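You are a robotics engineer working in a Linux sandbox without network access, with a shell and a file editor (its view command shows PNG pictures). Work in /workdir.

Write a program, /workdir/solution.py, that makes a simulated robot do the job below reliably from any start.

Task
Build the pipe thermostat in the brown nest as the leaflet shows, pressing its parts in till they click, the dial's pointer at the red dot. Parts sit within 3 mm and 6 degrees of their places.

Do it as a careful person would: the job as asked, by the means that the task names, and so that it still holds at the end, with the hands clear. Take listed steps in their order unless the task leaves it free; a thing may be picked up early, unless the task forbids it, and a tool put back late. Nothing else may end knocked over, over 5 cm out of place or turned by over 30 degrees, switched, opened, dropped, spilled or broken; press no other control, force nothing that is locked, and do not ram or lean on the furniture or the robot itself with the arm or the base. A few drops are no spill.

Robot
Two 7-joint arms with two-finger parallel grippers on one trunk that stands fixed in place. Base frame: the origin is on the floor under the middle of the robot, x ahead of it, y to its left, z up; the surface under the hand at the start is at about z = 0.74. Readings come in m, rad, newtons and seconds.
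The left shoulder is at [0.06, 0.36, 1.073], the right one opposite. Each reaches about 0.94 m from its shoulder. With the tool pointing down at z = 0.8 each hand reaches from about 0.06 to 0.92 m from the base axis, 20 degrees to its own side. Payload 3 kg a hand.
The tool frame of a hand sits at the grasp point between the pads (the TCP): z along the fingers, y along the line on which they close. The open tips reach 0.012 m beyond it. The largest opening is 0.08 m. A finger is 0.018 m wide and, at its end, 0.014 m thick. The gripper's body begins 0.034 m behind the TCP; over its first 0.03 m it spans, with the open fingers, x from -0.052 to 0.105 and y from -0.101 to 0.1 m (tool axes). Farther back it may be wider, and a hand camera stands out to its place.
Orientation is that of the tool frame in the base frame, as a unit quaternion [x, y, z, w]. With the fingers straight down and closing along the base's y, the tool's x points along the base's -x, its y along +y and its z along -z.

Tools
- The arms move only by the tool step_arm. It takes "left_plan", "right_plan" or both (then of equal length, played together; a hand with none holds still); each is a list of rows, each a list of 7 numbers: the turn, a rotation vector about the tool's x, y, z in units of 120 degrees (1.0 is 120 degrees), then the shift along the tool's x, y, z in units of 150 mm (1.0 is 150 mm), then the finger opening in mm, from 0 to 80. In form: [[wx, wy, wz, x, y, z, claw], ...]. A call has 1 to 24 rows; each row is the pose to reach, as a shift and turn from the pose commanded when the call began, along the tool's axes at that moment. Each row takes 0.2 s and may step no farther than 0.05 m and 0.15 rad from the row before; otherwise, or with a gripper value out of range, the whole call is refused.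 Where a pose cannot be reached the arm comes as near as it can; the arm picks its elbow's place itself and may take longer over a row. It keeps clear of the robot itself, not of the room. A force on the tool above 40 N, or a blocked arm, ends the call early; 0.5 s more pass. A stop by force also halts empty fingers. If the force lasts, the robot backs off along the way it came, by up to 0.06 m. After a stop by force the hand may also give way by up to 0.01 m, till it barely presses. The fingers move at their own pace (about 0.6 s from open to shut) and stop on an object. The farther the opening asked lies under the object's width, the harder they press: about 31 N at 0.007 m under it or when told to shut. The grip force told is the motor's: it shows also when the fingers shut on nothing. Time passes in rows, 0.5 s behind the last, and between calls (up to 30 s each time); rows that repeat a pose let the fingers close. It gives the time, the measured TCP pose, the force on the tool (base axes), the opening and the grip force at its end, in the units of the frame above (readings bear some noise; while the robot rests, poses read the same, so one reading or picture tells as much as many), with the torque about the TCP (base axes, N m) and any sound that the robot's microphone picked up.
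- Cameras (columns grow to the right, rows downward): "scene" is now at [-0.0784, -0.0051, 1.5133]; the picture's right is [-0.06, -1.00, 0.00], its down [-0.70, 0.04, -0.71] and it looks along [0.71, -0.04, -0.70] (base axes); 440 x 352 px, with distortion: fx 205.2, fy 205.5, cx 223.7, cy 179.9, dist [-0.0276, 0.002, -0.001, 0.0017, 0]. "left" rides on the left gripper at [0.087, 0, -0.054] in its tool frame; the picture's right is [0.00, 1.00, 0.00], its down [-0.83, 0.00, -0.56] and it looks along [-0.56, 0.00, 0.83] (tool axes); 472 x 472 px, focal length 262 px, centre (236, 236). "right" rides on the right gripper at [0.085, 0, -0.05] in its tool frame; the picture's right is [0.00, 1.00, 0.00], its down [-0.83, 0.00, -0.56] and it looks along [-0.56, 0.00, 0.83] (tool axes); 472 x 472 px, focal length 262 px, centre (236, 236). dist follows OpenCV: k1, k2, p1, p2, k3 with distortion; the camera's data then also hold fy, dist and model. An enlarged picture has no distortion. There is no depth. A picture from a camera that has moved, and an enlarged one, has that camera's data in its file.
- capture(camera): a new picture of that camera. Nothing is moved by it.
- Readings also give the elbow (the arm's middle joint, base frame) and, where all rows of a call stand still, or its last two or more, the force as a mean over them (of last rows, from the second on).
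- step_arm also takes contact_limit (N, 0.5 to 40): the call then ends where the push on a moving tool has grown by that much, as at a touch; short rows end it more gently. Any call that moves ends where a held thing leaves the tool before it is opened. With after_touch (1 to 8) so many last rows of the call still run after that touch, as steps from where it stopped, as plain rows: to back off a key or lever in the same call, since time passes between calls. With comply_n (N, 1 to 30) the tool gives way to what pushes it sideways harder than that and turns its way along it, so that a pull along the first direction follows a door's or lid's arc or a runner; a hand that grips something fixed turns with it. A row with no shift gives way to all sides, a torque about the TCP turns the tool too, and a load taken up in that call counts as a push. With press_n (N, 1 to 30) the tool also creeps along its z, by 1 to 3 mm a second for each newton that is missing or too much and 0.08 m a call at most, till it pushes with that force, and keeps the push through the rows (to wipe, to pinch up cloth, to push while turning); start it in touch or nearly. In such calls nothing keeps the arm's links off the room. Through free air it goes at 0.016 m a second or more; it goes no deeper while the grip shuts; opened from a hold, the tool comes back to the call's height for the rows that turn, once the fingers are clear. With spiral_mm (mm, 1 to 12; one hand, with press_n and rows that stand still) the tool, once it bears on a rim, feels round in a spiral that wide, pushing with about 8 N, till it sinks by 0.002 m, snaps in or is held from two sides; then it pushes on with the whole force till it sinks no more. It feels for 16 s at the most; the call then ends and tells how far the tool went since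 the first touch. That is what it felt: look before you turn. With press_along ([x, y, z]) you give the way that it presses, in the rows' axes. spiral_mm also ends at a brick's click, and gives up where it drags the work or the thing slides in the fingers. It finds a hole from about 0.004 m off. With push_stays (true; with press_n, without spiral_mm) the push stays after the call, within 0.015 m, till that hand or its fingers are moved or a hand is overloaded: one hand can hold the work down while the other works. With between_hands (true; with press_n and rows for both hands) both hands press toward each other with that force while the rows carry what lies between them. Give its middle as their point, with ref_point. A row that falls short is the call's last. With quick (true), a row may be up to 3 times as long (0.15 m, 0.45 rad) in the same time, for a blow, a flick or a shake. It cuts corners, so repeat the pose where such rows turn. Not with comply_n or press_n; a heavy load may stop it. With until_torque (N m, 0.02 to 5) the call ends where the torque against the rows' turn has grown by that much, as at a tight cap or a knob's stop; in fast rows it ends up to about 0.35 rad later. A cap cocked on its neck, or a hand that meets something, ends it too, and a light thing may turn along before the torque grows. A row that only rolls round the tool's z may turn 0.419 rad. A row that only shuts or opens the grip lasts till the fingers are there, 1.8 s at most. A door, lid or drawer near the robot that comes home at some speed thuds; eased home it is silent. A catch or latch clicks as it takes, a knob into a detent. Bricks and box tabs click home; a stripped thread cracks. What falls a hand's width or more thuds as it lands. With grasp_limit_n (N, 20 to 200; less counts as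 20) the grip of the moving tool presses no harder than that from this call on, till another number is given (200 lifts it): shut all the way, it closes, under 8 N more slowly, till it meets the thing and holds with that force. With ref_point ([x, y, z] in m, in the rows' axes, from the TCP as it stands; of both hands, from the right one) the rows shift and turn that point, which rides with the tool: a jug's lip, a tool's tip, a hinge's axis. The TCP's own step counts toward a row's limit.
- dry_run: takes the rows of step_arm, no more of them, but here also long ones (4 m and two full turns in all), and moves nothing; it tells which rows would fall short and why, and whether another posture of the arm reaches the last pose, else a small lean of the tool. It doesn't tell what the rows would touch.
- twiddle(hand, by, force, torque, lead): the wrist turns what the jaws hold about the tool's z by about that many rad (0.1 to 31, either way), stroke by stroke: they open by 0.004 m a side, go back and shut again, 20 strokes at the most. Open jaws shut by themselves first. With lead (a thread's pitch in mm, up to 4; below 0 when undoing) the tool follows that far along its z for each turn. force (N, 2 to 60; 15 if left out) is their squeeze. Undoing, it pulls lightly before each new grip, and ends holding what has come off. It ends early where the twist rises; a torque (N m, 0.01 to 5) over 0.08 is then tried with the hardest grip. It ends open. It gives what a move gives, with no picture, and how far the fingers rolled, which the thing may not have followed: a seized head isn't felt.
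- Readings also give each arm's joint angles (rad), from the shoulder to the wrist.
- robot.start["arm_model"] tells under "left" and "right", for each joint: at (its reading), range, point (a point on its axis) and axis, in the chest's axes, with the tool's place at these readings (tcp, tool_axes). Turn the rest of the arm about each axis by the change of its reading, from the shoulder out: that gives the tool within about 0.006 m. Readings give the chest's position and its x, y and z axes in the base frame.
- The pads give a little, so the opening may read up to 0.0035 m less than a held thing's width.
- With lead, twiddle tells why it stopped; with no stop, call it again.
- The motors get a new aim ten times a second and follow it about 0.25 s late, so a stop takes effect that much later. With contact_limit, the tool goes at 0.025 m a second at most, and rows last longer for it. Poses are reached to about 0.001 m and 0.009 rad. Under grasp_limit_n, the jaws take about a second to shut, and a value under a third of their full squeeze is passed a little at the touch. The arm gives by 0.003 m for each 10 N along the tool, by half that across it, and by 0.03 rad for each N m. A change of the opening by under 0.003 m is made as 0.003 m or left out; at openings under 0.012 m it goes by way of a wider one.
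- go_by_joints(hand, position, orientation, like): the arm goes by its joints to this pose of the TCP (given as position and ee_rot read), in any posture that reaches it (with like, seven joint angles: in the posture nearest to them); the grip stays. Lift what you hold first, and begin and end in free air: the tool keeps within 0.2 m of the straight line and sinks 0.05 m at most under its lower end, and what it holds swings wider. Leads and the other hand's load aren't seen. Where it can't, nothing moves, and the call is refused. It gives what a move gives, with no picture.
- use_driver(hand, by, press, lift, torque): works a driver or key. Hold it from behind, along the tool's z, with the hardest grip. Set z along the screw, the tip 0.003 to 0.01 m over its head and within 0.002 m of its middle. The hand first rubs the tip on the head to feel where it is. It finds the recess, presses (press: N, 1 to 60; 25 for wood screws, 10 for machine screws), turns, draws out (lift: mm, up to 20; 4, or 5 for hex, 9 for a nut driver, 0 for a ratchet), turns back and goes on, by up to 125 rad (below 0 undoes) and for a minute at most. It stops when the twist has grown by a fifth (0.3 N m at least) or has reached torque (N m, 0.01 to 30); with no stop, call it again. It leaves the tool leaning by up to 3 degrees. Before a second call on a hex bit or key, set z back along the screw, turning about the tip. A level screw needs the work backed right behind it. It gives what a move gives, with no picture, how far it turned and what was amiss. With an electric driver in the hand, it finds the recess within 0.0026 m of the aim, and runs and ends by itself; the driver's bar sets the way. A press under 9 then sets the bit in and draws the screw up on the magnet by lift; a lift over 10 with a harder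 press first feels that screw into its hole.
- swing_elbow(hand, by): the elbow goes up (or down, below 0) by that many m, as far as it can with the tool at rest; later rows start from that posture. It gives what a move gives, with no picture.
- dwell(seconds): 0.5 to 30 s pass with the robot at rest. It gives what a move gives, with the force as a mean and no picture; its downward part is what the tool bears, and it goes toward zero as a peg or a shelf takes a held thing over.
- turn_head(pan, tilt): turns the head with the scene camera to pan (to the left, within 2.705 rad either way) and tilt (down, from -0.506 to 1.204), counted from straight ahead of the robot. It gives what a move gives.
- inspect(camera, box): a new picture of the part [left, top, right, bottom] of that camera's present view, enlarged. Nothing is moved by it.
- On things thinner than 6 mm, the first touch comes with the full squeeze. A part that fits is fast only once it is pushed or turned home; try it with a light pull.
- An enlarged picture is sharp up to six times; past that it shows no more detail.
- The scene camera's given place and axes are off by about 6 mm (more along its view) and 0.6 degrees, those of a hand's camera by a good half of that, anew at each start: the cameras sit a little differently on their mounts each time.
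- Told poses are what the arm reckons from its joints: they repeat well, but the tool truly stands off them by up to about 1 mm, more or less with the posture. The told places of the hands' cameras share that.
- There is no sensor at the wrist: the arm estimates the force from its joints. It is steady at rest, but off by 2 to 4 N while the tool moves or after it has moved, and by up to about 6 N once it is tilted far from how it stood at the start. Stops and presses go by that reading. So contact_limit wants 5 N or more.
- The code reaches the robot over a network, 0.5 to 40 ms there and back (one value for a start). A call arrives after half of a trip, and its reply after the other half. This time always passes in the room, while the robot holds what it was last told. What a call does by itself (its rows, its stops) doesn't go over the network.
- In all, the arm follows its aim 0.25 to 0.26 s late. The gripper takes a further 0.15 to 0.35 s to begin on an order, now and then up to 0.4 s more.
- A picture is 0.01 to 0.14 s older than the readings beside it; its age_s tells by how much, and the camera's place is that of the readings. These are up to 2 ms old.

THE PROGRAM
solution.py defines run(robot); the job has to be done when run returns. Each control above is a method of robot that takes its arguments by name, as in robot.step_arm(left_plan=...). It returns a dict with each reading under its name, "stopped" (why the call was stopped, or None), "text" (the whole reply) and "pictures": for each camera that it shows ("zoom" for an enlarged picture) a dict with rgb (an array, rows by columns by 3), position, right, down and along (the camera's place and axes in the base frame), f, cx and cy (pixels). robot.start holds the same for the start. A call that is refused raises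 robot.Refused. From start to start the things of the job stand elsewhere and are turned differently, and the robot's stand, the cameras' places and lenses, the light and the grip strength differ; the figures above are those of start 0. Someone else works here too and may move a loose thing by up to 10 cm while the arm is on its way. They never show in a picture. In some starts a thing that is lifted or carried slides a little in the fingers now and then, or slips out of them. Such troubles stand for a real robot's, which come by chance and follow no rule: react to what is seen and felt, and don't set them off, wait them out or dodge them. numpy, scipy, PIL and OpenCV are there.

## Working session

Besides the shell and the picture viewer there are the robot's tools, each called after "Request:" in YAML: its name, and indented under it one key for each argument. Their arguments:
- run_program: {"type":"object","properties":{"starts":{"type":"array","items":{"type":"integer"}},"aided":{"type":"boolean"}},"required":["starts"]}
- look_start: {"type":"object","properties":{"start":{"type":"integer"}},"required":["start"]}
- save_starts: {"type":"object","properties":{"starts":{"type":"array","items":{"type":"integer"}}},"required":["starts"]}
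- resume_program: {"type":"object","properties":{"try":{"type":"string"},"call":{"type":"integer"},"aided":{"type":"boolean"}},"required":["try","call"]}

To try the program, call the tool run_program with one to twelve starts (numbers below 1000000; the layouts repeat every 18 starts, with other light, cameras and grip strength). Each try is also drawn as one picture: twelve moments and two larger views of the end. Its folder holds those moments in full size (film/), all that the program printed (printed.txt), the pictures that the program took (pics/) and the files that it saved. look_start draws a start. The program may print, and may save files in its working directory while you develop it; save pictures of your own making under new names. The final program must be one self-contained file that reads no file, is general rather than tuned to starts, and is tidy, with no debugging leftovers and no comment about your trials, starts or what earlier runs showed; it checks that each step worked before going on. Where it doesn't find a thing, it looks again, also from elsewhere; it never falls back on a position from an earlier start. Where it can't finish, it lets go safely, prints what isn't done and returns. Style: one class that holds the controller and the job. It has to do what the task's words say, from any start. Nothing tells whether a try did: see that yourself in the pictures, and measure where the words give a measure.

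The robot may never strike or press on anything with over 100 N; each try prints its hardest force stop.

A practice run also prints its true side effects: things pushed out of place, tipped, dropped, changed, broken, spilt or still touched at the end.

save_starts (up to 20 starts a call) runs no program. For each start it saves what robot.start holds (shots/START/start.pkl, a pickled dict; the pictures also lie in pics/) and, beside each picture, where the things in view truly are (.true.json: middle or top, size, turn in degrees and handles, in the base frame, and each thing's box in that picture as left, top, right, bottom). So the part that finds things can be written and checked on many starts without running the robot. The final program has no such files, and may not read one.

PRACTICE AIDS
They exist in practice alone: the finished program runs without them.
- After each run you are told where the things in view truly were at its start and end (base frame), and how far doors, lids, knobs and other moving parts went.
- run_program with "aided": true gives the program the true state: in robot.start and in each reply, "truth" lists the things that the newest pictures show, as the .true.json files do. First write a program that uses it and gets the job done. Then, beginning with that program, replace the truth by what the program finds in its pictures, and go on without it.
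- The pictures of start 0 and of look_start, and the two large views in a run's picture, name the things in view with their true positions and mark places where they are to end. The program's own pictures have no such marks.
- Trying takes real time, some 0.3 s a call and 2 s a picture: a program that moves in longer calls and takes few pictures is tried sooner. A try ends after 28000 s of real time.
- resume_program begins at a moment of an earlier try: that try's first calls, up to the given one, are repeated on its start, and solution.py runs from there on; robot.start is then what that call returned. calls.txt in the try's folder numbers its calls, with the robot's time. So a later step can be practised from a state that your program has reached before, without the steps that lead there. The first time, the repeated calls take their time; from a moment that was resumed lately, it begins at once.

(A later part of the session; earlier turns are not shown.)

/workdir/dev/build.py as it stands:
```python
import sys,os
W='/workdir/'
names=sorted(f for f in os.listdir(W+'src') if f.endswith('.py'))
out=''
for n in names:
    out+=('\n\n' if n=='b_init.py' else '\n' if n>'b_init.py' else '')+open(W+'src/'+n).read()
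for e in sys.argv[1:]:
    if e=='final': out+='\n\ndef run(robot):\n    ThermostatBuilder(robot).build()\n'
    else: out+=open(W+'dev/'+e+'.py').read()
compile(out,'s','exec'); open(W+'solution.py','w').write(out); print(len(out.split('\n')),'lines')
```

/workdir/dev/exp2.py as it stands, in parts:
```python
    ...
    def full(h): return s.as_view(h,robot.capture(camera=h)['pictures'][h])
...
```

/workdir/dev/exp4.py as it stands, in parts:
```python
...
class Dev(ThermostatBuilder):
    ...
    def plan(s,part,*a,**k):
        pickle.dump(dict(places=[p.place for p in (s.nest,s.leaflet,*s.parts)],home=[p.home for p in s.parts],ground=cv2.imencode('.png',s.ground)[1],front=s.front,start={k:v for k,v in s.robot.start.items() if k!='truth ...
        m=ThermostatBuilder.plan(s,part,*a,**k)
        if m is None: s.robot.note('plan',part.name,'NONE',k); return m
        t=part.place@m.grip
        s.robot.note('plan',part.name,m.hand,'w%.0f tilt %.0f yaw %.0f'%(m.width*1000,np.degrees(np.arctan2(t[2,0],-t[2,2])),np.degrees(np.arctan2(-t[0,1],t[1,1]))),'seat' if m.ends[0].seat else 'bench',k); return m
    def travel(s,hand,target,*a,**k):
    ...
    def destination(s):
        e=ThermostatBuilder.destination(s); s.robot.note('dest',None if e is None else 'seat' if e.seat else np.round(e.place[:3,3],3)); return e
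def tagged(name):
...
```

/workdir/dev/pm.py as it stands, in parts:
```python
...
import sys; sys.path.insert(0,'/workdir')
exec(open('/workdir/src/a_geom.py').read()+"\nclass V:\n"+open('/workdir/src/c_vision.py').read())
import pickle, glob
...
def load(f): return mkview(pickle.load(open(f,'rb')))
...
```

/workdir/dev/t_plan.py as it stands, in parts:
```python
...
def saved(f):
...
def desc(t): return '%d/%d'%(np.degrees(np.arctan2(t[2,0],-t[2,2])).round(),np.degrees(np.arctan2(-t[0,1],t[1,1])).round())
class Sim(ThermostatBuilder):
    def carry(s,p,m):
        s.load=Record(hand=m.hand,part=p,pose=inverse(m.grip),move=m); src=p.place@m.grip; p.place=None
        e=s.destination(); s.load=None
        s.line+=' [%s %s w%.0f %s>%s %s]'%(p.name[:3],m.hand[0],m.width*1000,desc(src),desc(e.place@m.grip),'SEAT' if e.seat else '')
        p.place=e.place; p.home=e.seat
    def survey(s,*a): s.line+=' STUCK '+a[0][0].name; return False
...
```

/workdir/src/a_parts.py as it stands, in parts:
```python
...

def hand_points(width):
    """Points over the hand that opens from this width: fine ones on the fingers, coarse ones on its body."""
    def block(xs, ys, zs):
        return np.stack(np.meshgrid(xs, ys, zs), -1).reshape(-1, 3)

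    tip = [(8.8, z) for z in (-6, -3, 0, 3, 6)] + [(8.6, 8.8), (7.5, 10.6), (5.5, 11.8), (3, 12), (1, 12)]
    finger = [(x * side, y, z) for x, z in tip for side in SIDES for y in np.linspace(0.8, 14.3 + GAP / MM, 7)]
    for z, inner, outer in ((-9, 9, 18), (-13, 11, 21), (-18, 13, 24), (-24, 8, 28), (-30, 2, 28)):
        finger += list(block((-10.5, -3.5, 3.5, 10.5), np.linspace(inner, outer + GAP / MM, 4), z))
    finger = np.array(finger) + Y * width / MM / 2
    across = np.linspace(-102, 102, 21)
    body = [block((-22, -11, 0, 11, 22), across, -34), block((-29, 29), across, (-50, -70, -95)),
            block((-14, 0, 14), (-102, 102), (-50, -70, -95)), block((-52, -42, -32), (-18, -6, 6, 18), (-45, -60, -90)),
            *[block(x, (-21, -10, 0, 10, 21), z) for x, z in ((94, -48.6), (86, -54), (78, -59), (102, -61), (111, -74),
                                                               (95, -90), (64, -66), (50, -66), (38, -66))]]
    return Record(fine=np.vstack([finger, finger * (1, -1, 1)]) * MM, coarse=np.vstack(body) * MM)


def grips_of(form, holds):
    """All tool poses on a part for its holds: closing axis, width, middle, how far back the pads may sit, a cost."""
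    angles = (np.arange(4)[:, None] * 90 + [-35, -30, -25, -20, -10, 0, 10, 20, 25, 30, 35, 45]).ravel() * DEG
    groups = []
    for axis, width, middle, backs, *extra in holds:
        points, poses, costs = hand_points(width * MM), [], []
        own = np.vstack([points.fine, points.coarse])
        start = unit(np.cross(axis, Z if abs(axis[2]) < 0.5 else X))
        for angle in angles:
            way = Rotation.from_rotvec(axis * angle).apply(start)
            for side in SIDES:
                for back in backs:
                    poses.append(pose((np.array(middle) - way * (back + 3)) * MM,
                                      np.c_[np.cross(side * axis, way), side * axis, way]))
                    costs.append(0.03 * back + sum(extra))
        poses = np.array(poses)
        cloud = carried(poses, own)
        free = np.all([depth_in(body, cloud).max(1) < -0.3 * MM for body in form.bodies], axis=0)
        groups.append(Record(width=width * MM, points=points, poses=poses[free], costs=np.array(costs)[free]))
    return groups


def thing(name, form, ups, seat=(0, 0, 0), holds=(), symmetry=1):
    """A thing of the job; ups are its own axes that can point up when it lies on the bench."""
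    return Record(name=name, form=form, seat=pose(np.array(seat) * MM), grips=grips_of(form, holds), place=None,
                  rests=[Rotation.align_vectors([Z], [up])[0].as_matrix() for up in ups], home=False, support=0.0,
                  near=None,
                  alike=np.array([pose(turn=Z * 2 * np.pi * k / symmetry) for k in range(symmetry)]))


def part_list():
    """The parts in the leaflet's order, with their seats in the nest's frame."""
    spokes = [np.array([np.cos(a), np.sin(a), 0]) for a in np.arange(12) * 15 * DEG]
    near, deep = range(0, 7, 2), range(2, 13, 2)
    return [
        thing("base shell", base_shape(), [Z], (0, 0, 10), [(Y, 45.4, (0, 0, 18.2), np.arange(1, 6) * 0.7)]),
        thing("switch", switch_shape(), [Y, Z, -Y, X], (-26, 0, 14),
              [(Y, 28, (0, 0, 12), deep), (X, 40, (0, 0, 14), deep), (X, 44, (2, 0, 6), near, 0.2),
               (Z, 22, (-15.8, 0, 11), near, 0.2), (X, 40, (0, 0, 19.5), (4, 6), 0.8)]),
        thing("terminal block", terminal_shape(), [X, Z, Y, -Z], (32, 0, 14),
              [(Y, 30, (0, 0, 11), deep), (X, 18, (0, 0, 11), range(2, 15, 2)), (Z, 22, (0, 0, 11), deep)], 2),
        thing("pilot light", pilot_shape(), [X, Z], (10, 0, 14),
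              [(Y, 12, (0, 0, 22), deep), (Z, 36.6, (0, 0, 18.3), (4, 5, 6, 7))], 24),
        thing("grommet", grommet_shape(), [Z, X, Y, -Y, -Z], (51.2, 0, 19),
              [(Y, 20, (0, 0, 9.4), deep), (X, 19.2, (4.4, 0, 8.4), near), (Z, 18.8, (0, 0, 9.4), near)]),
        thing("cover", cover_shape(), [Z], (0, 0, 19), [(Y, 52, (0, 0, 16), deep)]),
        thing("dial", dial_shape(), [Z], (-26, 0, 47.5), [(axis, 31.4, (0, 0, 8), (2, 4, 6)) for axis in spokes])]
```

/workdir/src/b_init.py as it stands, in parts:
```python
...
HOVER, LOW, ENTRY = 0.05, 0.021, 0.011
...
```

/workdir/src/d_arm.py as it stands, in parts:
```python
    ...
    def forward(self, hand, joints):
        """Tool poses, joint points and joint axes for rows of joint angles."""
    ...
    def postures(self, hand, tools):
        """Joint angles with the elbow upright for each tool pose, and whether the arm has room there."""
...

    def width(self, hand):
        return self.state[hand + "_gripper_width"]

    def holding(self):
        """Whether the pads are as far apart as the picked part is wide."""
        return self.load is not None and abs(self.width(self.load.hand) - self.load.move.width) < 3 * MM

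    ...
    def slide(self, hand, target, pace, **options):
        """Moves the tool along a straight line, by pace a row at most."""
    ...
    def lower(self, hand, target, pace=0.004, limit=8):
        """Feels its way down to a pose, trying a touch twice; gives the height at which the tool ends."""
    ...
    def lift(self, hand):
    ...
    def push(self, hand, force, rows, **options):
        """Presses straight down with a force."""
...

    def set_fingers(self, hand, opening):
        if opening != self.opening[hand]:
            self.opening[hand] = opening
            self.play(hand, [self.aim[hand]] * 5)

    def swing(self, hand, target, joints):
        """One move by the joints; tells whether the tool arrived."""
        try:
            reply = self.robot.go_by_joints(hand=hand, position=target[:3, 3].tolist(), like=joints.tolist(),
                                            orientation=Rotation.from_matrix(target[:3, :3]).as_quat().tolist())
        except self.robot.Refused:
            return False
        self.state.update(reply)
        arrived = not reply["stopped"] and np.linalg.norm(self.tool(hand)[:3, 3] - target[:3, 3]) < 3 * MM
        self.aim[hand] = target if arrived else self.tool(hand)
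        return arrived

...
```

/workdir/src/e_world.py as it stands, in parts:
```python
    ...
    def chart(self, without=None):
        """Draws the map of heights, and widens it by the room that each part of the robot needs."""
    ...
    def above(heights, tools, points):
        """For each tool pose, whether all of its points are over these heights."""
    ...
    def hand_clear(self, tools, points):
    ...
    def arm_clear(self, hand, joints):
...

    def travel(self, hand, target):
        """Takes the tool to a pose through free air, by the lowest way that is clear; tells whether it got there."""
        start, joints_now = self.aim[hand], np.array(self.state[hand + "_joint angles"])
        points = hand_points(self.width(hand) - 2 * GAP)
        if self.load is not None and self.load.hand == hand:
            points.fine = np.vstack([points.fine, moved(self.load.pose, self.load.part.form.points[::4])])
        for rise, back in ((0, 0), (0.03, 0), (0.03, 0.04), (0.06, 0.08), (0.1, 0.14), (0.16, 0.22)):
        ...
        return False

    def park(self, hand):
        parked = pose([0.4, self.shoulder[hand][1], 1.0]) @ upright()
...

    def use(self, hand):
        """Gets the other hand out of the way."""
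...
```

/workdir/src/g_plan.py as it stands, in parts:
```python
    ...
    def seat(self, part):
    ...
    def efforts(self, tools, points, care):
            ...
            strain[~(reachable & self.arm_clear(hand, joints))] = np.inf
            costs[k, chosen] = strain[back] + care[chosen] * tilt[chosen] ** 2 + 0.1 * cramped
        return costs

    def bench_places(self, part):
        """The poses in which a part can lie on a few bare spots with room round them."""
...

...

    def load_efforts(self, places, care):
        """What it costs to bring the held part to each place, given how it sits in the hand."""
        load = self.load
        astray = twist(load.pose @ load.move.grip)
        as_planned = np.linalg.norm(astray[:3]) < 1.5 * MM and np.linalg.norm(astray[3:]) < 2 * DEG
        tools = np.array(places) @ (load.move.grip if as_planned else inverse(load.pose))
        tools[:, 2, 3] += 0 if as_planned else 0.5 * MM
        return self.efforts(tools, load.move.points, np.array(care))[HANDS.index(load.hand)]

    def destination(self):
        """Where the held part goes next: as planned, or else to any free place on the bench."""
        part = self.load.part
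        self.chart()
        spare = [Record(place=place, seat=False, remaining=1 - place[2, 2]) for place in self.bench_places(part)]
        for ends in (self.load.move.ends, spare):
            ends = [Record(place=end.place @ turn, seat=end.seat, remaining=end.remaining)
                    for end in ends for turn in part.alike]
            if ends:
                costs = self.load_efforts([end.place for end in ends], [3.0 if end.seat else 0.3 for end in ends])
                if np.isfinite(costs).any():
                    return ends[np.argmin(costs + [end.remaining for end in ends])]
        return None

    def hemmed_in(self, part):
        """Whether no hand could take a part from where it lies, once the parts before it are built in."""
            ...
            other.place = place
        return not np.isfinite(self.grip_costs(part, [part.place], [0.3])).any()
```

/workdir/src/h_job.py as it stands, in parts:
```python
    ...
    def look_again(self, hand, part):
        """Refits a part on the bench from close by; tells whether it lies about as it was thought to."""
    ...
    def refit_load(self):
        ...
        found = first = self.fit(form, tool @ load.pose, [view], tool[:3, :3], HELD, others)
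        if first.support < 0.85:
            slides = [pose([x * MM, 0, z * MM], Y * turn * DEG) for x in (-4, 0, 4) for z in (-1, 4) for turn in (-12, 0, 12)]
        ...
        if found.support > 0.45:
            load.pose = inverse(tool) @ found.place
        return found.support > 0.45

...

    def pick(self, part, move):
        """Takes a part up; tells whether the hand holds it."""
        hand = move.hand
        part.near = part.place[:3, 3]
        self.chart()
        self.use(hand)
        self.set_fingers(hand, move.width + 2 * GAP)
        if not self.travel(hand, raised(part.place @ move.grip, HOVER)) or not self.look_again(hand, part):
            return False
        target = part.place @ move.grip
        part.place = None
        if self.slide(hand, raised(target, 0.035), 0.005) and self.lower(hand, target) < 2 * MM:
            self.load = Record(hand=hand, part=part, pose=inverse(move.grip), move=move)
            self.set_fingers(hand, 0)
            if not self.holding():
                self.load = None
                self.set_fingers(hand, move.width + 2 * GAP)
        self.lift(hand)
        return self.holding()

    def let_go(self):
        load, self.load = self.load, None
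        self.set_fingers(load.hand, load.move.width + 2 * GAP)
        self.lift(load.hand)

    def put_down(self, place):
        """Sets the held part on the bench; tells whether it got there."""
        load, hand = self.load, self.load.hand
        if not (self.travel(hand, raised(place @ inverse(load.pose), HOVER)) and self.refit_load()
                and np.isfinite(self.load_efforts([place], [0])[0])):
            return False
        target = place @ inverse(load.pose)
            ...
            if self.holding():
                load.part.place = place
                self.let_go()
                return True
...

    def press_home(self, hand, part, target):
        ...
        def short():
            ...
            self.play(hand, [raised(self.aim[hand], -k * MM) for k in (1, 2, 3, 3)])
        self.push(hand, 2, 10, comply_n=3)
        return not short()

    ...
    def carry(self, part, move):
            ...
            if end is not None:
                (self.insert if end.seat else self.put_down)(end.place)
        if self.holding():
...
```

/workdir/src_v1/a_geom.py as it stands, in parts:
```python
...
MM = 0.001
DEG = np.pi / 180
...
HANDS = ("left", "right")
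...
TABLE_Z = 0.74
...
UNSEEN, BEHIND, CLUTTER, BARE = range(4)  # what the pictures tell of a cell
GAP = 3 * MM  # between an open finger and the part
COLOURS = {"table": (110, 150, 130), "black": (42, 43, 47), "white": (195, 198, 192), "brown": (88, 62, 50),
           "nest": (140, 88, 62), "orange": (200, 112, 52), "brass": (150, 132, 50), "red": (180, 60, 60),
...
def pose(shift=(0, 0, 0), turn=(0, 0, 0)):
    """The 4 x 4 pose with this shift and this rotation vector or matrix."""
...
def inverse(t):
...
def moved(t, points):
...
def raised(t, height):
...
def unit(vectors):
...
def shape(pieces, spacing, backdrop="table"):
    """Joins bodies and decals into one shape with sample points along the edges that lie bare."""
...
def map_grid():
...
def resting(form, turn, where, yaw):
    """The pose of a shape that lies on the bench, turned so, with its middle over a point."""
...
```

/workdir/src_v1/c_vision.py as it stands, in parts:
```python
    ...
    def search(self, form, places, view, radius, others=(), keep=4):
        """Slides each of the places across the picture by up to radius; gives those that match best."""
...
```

```bash
cd /workdir && cat > dev/ed.py <<'EOF'
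def sub(f,a,b):
    t=open('/workdir/src/'+f).read(); assert t.count(a)==1,(f,a,t.count(a)); open('/workdir/src/'+f,'w').write(t.replace(a,b))
def cut(f,start,end,new):
    t=open('/workdir/src/'+f).read(); i=t.index(start); j=len(t) if end is None else t.index(end,i+1); open('/workdir/src/'+f,'w').write(t[:i]+new+t[j:])
EOF
cd dev && python - <<'EOF'
from ed import *
sub('a_geom.py','GAP = 3 * MM  # between an open finger and the part\n','')
sub('a_parts.py','''def hand_points(width):
    """Points over the hand that opens from this width: fine ones on the fingers, coarse ones on its body."""''','''def hand_points(width, gap):
    """Points over the hand that opens by a gap on each side of a width: fine on the fingers, coarse on its body."""''')
sub('a_parts.py','np.linspace(0.8, 14.3 + GAP / MM, 7)','np.linspace(0.8, 14.3 + gap, 7)')
sub('a_parts.py','outer + GAP / MM','outer + gap')
sub('a_parts.py','Y * width / MM / 2\n    across','Y * width / 2\n    across')
sub('a_parts.py','def grips_of(form, holds):','def grips_of(form, holds, gap):')
sub('a_parts.py','hand_points(width * MM), [], []','hand_points(width, gap), [], []')
sub('a_parts.py','''Record(width=width * MM, points=points, poses=poses[free], costs=np.array(costs)[free]))''','''Record(width=width * MM, opening=(width + 2 * gap) * MM, points=points, poses=poses[free],
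                             costs=np.array(costs)[free]))''')
cut('a_parts.py','def thing(','def part_list','''def thing(name, form, ups, seat=(0, 0, 0), holds=(), symmetry=1, gap=3):
    """A thing of the job; ups are its own axes that can point up when it lies on the bench."""
    return Record(name=name, form=form, seat=pose(np.array(seat) * MM), grips=grips_of(form, holds, gap),
                  rests=[Rotation.align_vectors([Z], [up])[0].as_matrix() for up in ups],
                  alike=np.array([pose(turn=Z * 2 * np.pi * k / symmetry) for k in range(symmetry)]),
                  place=None, near=None, support=0.0, home=False)


''')
sub('a_parts.py','[(Y, 45.4, (0, 0, 18.2), np.arange(1, 6) * 0.7)]),','[(Y, 45.4, (0, 0, 18.2), (1.6, 2.3, 3))], gap=6),')
sub('e_world.py','hand_points(self.width(hand) - 2 * GAP)','hand_points(self.width(hand) / MM, 0)')
cut('e_world.py','    def travel(','    def park(','''    def route(self, hand, target, rise, back):
        """Stops and postures of a way that rises and draws back by so much, or None if it is not clear."""
        ends = (self.aim[hand], target)
        stops = [pose([*(back * unit(self.shoulder[hand] - end[:2, 3])), rise]) @ end for end in ends if rise] + [target]
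        joints, reachable = self.postures(hand, stops)
        legs = list(zip([self.joints(hand), *joints], joints))
        path = np.vstack([np.linspace(a, b, 3 + int(np.abs(b - a).max() / 0.025)) for a, b in legs])
        tools = self.forward(hand, path)[0]
        points = hand_points(self.width(hand) / MM, 0)
        if self.load is not None and self.load.hand == hand:
            points.fine = np.vstack([points.fine, moved(self.load.pose, self.load.part.form.points[::4])])
        at_end = np.min([np.abs(tools - end)[:, :3].max((1, 2)) for end in ends], axis=0) < 0.04
        roomy = self.above(self.heights.transit, tools, np.vstack([points.fine, points.coarse]))
        if not (reachable[-1] and ((roomy | at_end & self.hand_clear(tools, points)) & self.arm_clear(hand, path)).all()):
            return None
        route = []
        for (a, b), stop in zip(legs, stops):
            between = np.linspace(a, b, 2 + int(np.abs(b - a).max() / 2.4))[1:]
            route += zip([*self.forward(hand, between)[0][:-1], stop], between)
        return route

    def travel(self, hand, target):
        """Takes the tool to a pose through free air, by the lowest way that is clear; tells whether it got there."""
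        for rise, back in ((0, 0), (0.03, 0), (0.03, 0.04), (0.06, 0.08), (0.1, 0.14), (0.16, 0.22)):
            route = self.route(hand, target, rise, back)
            if route is not None:
                if all(self.swing(hand, stop, posture) for stop, posture in route):
                    return True
                if self.state["stopped"]:
                    break
        return False

''')
sub('d_arm.py','''        except self.robot.Refused:
            return False
''','''        except self.robot.Refused:
            self.state["stopped"] = None
            return False
''')
sub('d_arm.py','''    def width(self, hand):''','''    def joints(self, hand):
        return np.array(self.state[hand + "_joint angles"])

    def width(self, hand):''')
sub('d_arm.py','abs(self.width(self.load.hand) - self.load.move.width) < 3 * MM','abs(self.width(self.load.hand) - self.load.width) < 3 * MM')
sub('d_arm.py','''    def set_fingers(''','''    def ease(self, hand):
        """Takes the push off the tool by aiming it where it stands."""
        if not self.swing(hand, self.tool(hand), self.joints(hand)):
            self.push(hand, 1, 10, comply_n=3)

    def set_fingers(''')
cut('g_plan.py','    def bench_places(','    def load_efforts(','''    def bench_places(self, part, rests):
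        """The poses in which a part can lie on a few bare spots with room round them."""
        empty = (self.heights.plain < TABLE_Z + MM).astype(np.uint8)
        room = cv2.distanceTransform(empty, cv2.DIST_L2, 5) * MM
        bare = cv2.distanceTransform(empty & (self.ground == BARE), cv2.DIST_L2, 5) * MM
        grid = map_grid()
        merit = np.where(bare > part.form.radius + 0.025, np.minimum(room, 0.12), -np.inf)
        best = [(merit - 0.4 * np.linalg.norm(grid - (self.front + 0.08, y), axis=-1)).argmax() for y in (-0.2, 0, 0.2)]
        return [resting(part.form, turn, grid.reshape(-1, 2)[k], yaw * DEG)
                for k in set(best) if np.isfinite(merit.flat[k]) for turn in rests
                for yaw in range(0, 360 // len(part.alike) if abs(turn[2, 2]) > 0.9 else 360, 30)]

    def grip_costs(self, grips, alike, places, care):
        """Costs by place, by turn of a part's symmetry, by hand and by grip."""
        costs = []
        for group in grips:
            tools = np.array(places)[:, None, None] @ alike[:, None] @ group.poses
            efforts = self.efforts(tools.reshape(-1, 4, 4), group.points, care)
            costs.append(efforts.reshape(len(HANDS), *tools.shape[:3]) + group.costs / 2)
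        return np.concatenate(costs, -1).transpose(1, 2, 0, 3)

    @staticmethod
    def cheapest(grips, alike, source, costs, places, remaining):
        """The move with the least cost of taking a part, leaving it at one of the places, and going on from there."""
        total = source + (costs + remaining[:, None, None]).min(0)
        if not np.isfinite(total.min()):
            return None
        turn, hand, index = np.unravel_index(total.argmin(), total.shape)
        group, grip = [(group, grip) for group in grips for grip in group.poses][index]
        return Record(hand=HANDS[hand], width=group.width, opening=group.opening, points=group.points,
                      grip=alike[turn] @ grip, rough=False,
                      ends=[Record(place=place, remaining=remaining[k]) for k, place in enumerate(places)
                            if np.isfinite(costs[k, hand, index] + remaining[k])])

    def plan(self, part, direct=True):
        """The move that begins the cheapest way to the seat, which may (or must) lead over the bench."""
        self.chart(without=part)
        places = [self.seat(part)]
        source = self.grip_costs(part.grips, part.alike, [part.place], BENCH_CARE)[0]
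        costs = self.grip_costs(part.grips, part.alike, places, SEAT_CARE).min(1)
        if not np.isfinite(source).any():
            return self.rough_plan(part)
        spare = self.bench_places(part, part.rests) if not direct or (source.min(0) + costs[0]).min() > 1 else []
        if spare:
            costs = np.vstack([costs, self.grip_costs(part.grips, part.alike, spare, BENCH_CARE).min(1)])
        remaining = np.r_[0, np.full(len(spare), np.inf)]
        for _ in range(3):
            onward = (costs + remaining[:, None, None]).min(0)
            remaining[1:] = 1 + (costs[1:] + onward).min((1, 2))
        remaining[0] = 0 if direct else np.inf
        return self.cheapest(part.grips, part.alike, source, costs, places + spare, remaining) or self.rough_plan(part)

    def rough_plan(self, part):
        """A move that pinches a part any way that it can, only to set it down in the open as it lies."""
        form, turn, holds = part.form, part.place[:3, :3], []
        for angle in np.arange(12) * 15 * DEG:
            axis = turn.T @ [np.cos(angle), np.sin(angle), 0]
            along = (form.corners - form.middle) @ axis
            middle = form.middle + axis * (along.min() + along.max()) / 2
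            if np.ptp(along) < 0.07:
                holds.append((axis, np.ptp(along) / MM, middle / MM, range(1, 10, 2), 20 * np.ptp(along)))
        grips, alike, places = grips_of(form, holds, 4), part.alike[:1], self.bench_places(part, [turn])
        if not grips or not places:
            return None
        costs = self.grip_costs(grips, alike, [part.place, *places], BENCH_CARE)
        move = self.cheapest(grips, alike, costs[0], costs[1:, 0], places, np.ones(len(places)))
        if move is not None:
            move.rough = True
        return move

''')
cut('g_plan.py','    def destination(','    def hemmed_in(','''    def destination(self):
        """Where the held part goes next: as planned, or else to any free place on the bench."""
        part, move = self.load.part, self.load.move
        self.chart()
        rests = [self.load.origin[:3, :3]] if move.rough else part.rests
        spare = [Record(place=place, remaining=2 - place[2, 2]) for place in self.bench_places(part, rests)]
        for ends in (move.ends, spare):
            ends = [Record(place=end.place @ turn, remaining=end.remaining)
                    for end in ends for turn in part.alike[:1 if move.rough else None]]
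            costs = self.load_efforts([end.place for end in ends]) + [end.remaining for end in ends] if ends else []
            if np.isfinite(costs).any():
                return ends[np.argmin(costs)]
        return None

''')
sub('g_plan.py','def load_efforts(self, places, care):','def load_efforts(self, places):')
sub('g_plan.py','load.move.points, np.array(care))','load.move.points, 1.0)')
sub('g_plan.py','care[chosen] * tilt','care * tilt')
sub('g_plan.py','self.grip_costs(part, [part.place], [0.3])','self.grip_costs(part.grips, part.alike, [part.place], BENCH_CARE)')
sub('b_init.py','LYING =','BENCH_CARE, SEAT_CARE = 0.3, 3.0  # the cost of a tilted tool\nLYING =')
sub('h_job.py','''        load = self.load
        form, tool = load.part.form, self.tool(load.hand)
''','''        load = self.load
        if load.move.rough:
            return True
        form, tool = load.part.form, self.tool(load.hand)
''')
sub('h_job.py','if first.support < 0.85:','if first.support < 0.88 * load.support:')
sub('h_job.py','''            load.pose = inverse(tool) @ found.place
''','''            load.pose, load.support = inverse(tool) @ found.place, found.support
''')
cut('h_job.py','    def pick(','    def put_down(','''    def pick(self, part, move):
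        """Takes a part up; tells whether the hand holds it."""
        hand = move.hand
        part.near = part.place[:3, 3]
        self.chart()
        self.use(hand)
        self.set_fingers(hand, move.opening)
        if not self.travel(hand, raised(part.place @ move.grip, HOVER)) or not self.look_again(hand, part):
            return False
        origin, part.place = part.place, None
        if self.slide(hand, raised(origin @ move.grip, 0.035), 0.005) and self.lower(hand, origin @ move.grip) < 2.5 * MM:
            self.set_fingers(hand, 0)
            if self.width(hand) > 6 * MM and (move.rough or abs(self.width(hand) - move.width) < 3 * MM):
                self.load = Record(hand=hand, part=part, move=move, origin=origin, pose=inverse(move.grip),
                                   width=self.width(hand), support=0.95)
            else:
                self.set_fingers(hand, move.opening)
        self.lift(hand)
        return self.holding()

    def let_go(self):
        load, self.load = self.load, None
        self.ease(load.hand)
        self.set_fingers(load.hand, load.move.opening)
        self.lift(load.hand)

''')
sub('h_job.py','''                and np.isfinite(self.load_efforts([place], [0])[0])):''','''                and np.isfinite(self.load_efforts([place])[0])):''')
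sub('h_job.py','np.isfinite(self.load_efforts([place], [0])[0])\n','np.isfinite(self.load_efforts([place])[0])\n')
sub('h_job.py','''                load.part.place = place
''','''                load.part.place, load.part.near = None if load.move.rough else place, place[:3, 3]
''')
sub('h_job.py','''        self.push(hand, 2, 10, comply_n=3)
        return not short()''','''        if short():
            self.ease(hand)
        return not short()''')
sub('h_job.py','(self.insert if end.seat else self.put_down)','(self.put_down if end.remaining else self.insert)')
t=open('exp4.py').read()
t=t.replace("'seat' if m.ends[0].seat else 'bench',k","'ROUGH' if m.rough else 'bench' if m.ends[0].remaining else 'seat',k").replace("'seat' if e.seat else","'seat' if not e.remaining else")
open('exp4.py','w').write(t)
t=open('t_plan.py').read()
t=t.replace("move=m); src","move=m,origin=p.place); src").replace("'SEAT' if e.seat else ''","'ROUGH' if m.rough else '' if e.remaining else 'SEAT'").replace("p.home=e.seat","p.home=not e.remaining")
open('t_plan.py','w').write(t)
EOF
cat > t_rough.py <<'EOF'
from t_plan import *
fs=sorted(glob.glob(W+'runs/019_start37/world*.pkl'))
for f in (fs[0],fs[-1]):
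    b,p=saved(f); b.clutter_height=0.03; t=time.time(); m=b.plan(p,False)
    print(p.name,m and (m.hand,m.rough,m.width,desc(p.place@m.grip),(p.place@m.grip)[:3,3]),time.time()-t)
EOF
python t_rough.py; python t_plan.py 19
```

```text
base shell ('left', False, 0.0454, '0/-80', array([0.66799947, 0.3655031 , 0.76247317])) 0.5426638126373291
pilot light ('left', True, np.float64(0.037460376611954525), '30/180', array([0.86100904, 0.04757715, 0.7573015 ])) 7.671671152114868
19: [pil l w37 35/-160>5/120 ] [bas l w45 0/-80>0/90 SEAT] [swi l w40 -35/18>55/90 ] [swi l w40 0/-90>0/-180 SEAT] [ter l w22 0/96>0/-30 ] [ter l w30 -35/-120>55/30 ] [ter l w18 0/-60>0/0 SEAT] [pil r w12 -30/-150>60/120 ] [pil l w12 0/-30>0/90 SEAT] [gro r w20 -10/100>-10/90 SEAT] [cov l w52 0/1>0/90 SEAT] [dia r w31 -20/177>-20/30 SEAT] True 37s
```

```bash
cd /workdir && python dev/build.py proxy exp4 && cat > dev/sumr.py <<'EOF'
import sys,glob,re
for d in sorted(glob.glob('/workdir/runs/'+sys.argv[1]+'*')):
    L=open(d+'/log.txt').read().split('\n'); out=[]
    for i,l in enumerate(L):
        if l.startswith('## plan'):
            w=l.split(); m=re.search(r'plan (\w\w\w).*? (left|right|NONE)(?: w(\d+) tilt (\S+) yaw (\S+) (\w+))?',l)
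            out.append('|%s %s'%(m[1],'NONE' if m[2]=='NONE' else f'{m[2][0]}{m[3]}/{m[4]}{"" if m[6]=="bench" else m[6][0].upper()}'))
        elif l.startswith('## pressed'):
            v=eval(l[l.index('['):]); out.append(('ok' if ' True' in l else 'STUCK')+('' if 'base' in l or ' click' in l else ' NOCLICK')+'(%.1f %.1f %.1f %.1f°)'%(v[0],v[1],v[2],v[5]))
        elif 'seated' in l and l.startswith('##'): out.append(re.search(r's\d\.\d\d',l)[0])
        elif l.startswith('## fit'):
            s=float(re.search(r' s(\d\.\d\d)',l)[1]); v=eval(l[l.index('['):])
            if 'look_again' in l and s<0.7: out.append(f'LOOK{s}@{i}')
            elif 'refit_load' in l and (s<0.55 or max(map(abs,v[:3]))>1.5 or max(map(abs,v[3:]))>4): out.append(f'LOAD{s}{[round(x) for x in v]}@{i}')
            elif 'refit_work nest' in l and s<0.7: out.append(f'NEST{s}@{i}')
        elif l.startswith('## slid'):
            v=eval(l[l.index('['):]) if '[' in l else None
            if v is None or 'False' in l or max(map(abs,v[:3]))>2 or max(map(abs,v[3:]))>4: out.append(f'SLID{v and [round(x) for x in v]}@{i}')
        elif l.startswith('## survey'): out.append('survey' if 'True' in l else 'SURVEY'+l[15:])
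        elif l.startswith('## calibrate') and 'False' in l: out.append('CALFAIL')
        elif 'TRAVEL FAILED' in l: out.append(f'TRAVEL@{i}')
        elif 'REFUSED' in l: out.append(f'REFUSED@{i}')
        elif l.startswith('## dest None'): out.append(f'NODEST@{i}')
        elif 'spiral_mm' in l: out.append(f'spiral@{i}')
        elif "'press_n': 7" in l: out.append('p7')
        elif "'press_n': 30" in l: out.append('P30')
        if not l.startswith('##'):
            if 'heard' in l and 'snap' not in l: out.append(l[l.index('heard'):][:30]+f'@{i}')
            if 'stopped' in l and 'force on the tool changed' not in l: out.append('STOP:'+l[l.index('stopped'):][8:70]+f'@{i}')
            if 'out of reach' in l: out.append(f'REACH@{i}')
    print(d[-9:],' '.join(out),'\n')
EOF
```

```text
1411 lines
```

Request:
run_program:
  starts: [36,37,38,39]

```text
start 36: the program ran to its end; ended at 689 s after 415 calls; force stops 0; side effects: none; picture: runs/021_start36/film.png
truly, at the start (base frame, m): black base shell middle [0.733, 0.208, 0.748], turned -167.0 degrees; brown bimetal switch middle [0.844, 0.358, 0.754], turned -146.0 degrees; white terminal block middle [0.64, -0.034, 0.749], turned -127.0 degrees; orange pilot light middle [0.58, -0.018, 0.746], turned -158.0 degrees; black cable grommet middle [0.663, -0.148, 0.749], turned 65.0 degrees; cream cover middle [0.8, -0.394, 0.754], turned -23.0 degrees; black dial middle [0.737, -0.225, 0.747], turned 12.0 degrees
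truly, at the end (base frame, m): black base shell middle [0.77, -0.021, 0.758], turned -90.0 degrees; brown bimetal switch middle [0.77, 0.008, 0.775], turned -90.0 degrees; orange pilot light middle [0.77, -0.026, 0.773], turned 89.0 degrees; black cable grommet middle [0.77, -0.071, 0.769], turned -90.0 degrees; cream cover middle [0.77, -0.016, 0.773], turned -90.0 degrees; black dial middle [0.77, 0.01, 0.795], turned -92.0 degrees; yellow test lead middle [0.669, -0.57, 0.742]
The thermostat is built.
home 1111111 795s

start 37: the program ran to its end; ended at 499 s after 306 calls; force stops 0; side effects: none; picture: runs/021_start37/film.png
truly, at the start (base frame, m): black base shell middle [0.667, 0.371, 0.748], turned 100.0 degrees; brown bimetal switch middle [0.81, 0.266, 0.754], turned -72.0 degrees; white terminal block middle [0.787, 0.338, 0.749], turned 10.0 degrees; orange pilot light middle [0.867, 0.048, 0.746], turned -70.0 degrees; black cable grommet middle [0.677, -0.32, 0.749], turned -80.0 degrees; cream cover middle [0.674, -0.07, 0.754], turned -179.0 degrees; black dial middle [0.76, -0.174, 0.747], turned 57.0 degrees; yellow test lead middle [0.669, -0.47, 0.742]; yellow sample thermostat middle [0.782, -0.448, 0.745], turned -90.0 degrees; yellow test plug middle [0.78, -0.492, 0.745], turned -90.0 degrees
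truly, at the end (base frame, m): black base shell middle [0.77, 0.08, 0.758], turned -90.0 degrees; brown bimetal switch middle [0.77, 0.109, 0.775], turned -90.0 degrees; white terminal block middle [0.77, 0.053, 0.765], turned -90.0 degrees; orange pilot light middle [0.77, 0.075, 0.773], turned -105.0 degrees; black cable grommet middle [0.77, 0.03, 0.769], turned -90.0 degrees; cream cover middle [0.77, 0.085, 0.773], turned -90.0 degrees; black dial middle [0.77, 0.111, 0.795], turned -90.0 degrees; yellow test lead middle [0.669, -0.47, 0.742]; red test lead middle [0.673, -0.56, 0.742]
The thermostat is built.
home 1111111 630s

start 38: the program ran to its end; ended at 450 s after 274 calls; force stops 0; side effects: none; picture: runs/021_start38/film.png
truly, at the start (base frame, m): black base shell middle [0.777, 0.259, 0.748], turned -163.0 degrees; brown bimetal switch middle [0.879, 0.352, 0.754], turned 118.0 degrees; white terminal block middle [0.632, 0.16, 0.749], turned -31.0 degrees; orange pilot light middle [0.605, 0.068, 0.746], turned -95.0 degrees; black cable grommet middle [0.756, -0.064, 0.749], turned -82.0 degrees; cream cover middle [0.724, -0.167, 0.754], turned 143.0 degrees; black dial middle [0.862, -0.291, 0.747], turned -26.0 degrees; yellow test lead middle [0.669, -0.47, 0.742]; yellow sample thermostat middle [0.782, -0.448, 0.745], turned -90.0 degrees
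truly, at the end (base frame, m): black base shell middle [0.771, 0.08, 0.758], turned -90.0 degrees; brown bimetal switch middle [0.771, 0.109, 0.775], turned -90.0 degrees; white terminal block middle [0.771, 0.053, 0.765], turned -90.0 degrees; orange pilot light middle [0.771, 0.075, 0.773], turned -92.0 degrees; black cable grommet middle [0.771, 0.03, 0.769], turned -90.0 degrees; cream cover middle [0.771, 0.085, 0.773], turned -90.0 degrees; black dial middle [0.771, 0.111, 0.795], turned -90.0 degrees; yellow test lead middle [0.669, -0.47, 0.742]; red test lead middle [0.673, -0.56, 0.742]
The thermostat is built.
home 1111111 558s

start 39: the program ran to its end; ended at 484 s after 290 calls; force stops 0; side effects: none; picture: runs/021_start39/film.png
truly, at the start (base frame, m): black base shell middle [0.789, 0.346, 0.748], turned 42.0 degrees; brown bimetal switch middle [0.617, 0.105, 0.754], turned 163.0 degrees; white terminal block middle [0.726, 0.254, 0.749], turned -180.0 degrees; orange pilot light middle [0.766, -0.242, 0.746], turned -157.0 degrees; black cable grommet middle [0.827, -0.164, 0.749], turned 136.0 degrees; cream cover middle [0.689, -0.166, 0.754], turned 23.0 degrees; black dial middle [0.823, -0.324, 0.747], turned -38.0 degrees; yellow test lead middle [0.669, -0.57, 0.742]; yellow sample thermostat middle [0.782, -0.548, 0.745], turned -90.0 degrees
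truly, at the end (base frame, m): black base shell middle [0.77, -0.021, 0.758], turned -90.0 degrees; brown bimetal switch middle [0.77, 0.008, 0.775], turned -90.0 degrees; white terminal block middle [0.77, -0.048, 0.765], turned -90.0 degrees; orange pilot light middle [0.77, -0.026, 0.773], turned -75.0 degrees; black cable grommet middle [0.77, -0.071, 0.769], turned -90.0 degrees; cream cover middle [0.77, -0.016, 0.773], turned -90.0 degrees; black dial middle [0.77, 0.01, 0.795], turned -92.0 degrees; yellow test lead middle [0.669, -0.57, 0.742]
The thermostat is built.
home 1111111 602s
```

```bash
cd /workdir && python dev/sumr.py 021
```

```text
1_start36 survey |bas l45/10S ok(-0.3 0.5 -0.8 0.1°) s0.89 |swi l40/-35 |swi l40/-0S SLID[-2, 0, 2, 0, 8, 1]@115 |swi l40/0S ok(-0.0 0.7 -0.4 -0.1°) s0.89 |ter r30/-35 |ter r30/-35 |ter r30/-35 |ter r30/-35 |ter r30/-35 |ter r30/-35 |ter r30/-35 |ter r30/-35 |ter r30/-35 |ter r30/-35 |ter r30/-35 |ter r18/0S ok(-0.0 0.5 -0.4 180.0°) s0.97 |pil l12/-30 |pil r12/-0S ok(0.2 0.4 0.4 179.9°) s0.98 |gro r20/10S ok(-0.2 -0.1 0.5 -0.1°) s0.93 |cov r52/-0S ok(-0.7 0.1 0.1 -0.0°) s0.97 |dia r31/-10S ok(-0.8 0.5 -1.6 0.1°) s0.94 

1_start37 survey |pil l31/30R |bas l45/0S ok(0.1 -0.1 -0.2 -0.1°) s0.84 |swi l40/-35 |swi l40/-0S ok(0.2 0.1 -0.2 0.1°) s0.77 |ter l30/0 |ter l30/-35 |ter l18/-0S p7 ok(0.2 0.1 0.0 0.0°) s0.98 survey |pil l12/-30 |pil l12/0S LOAD0.48[0, 0, -1, 0, 0, 0]@289 ok(0.2 0.3 0.2 0.0°) s0.98 |gro r20/-10S LOOK0.02@322 survey |gro r20/-10S ok(-0.1 0.2 0.4 -0.1°) s0.71 |cov l52/0S ok(0.2 0.0 0.0 -0.0°) s0.97 |dia r31/25S REFUSED@439 REFUSED@441 ok(-0.7 0.4 -1.2 -0.1°) s0.85 

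1_start38 survey |bas l45/-0S ok(-0.1 0.6 -0.5 -0.0°) s0.79 |swi l44/35 |swi l40/55 |swi l40/0S ok(0.2 0.1 0.1 0.0°) s0.87 |ter r30/-35 |ter l18/0S ok(0.5 0.1 0.3 -0.1°) s0.98 |pil l12/-30 |pil l12/0S ok(0.5 0.5 0.1 0.1°) s0.99 |gro r20/-10S p7 spiral@310 STOP:in row 4 (right hand): it sank and bears again, or is held fro@310 ok(0.5 0.8 -0.0 0.8°) s0.68 |cov l52/20S ok(0.7 0.9 0.0 -0.1°) s0.97 |dia r31/25S REFUSED@376 REFUSED@378 ok(-1.1 0.8 -0.9 -0.1°) s0.82 

1_start39 survey |bas l45/10S ok(-0.1 0.6 -0.7 0.1°) s0.91 |swi l40/55 |swi l40/-0S ok(0.2 -0.1 -0.2 0.1°) s0.78 |ter l22/-0 |ter r30/-35 |ter l30/-35 |ter r18/0S ok(-0.3 0.5 -0.8 -0.4°) s0.97 |pil r37/-0 |pil l12/-30 |pil r12/0S ok(0.1 0.7 0.5 0.0°) s0.99 |gro r20/10S ok(-0.7 0.1 0.6 -0.2°) s0.97 |cov r52/0S ok(-1.3 0.1 0.4 0.1°) s0.98 |dia r31/-10S ok(-0.3 0.7 -2.1 0.1°) s0.91 
```

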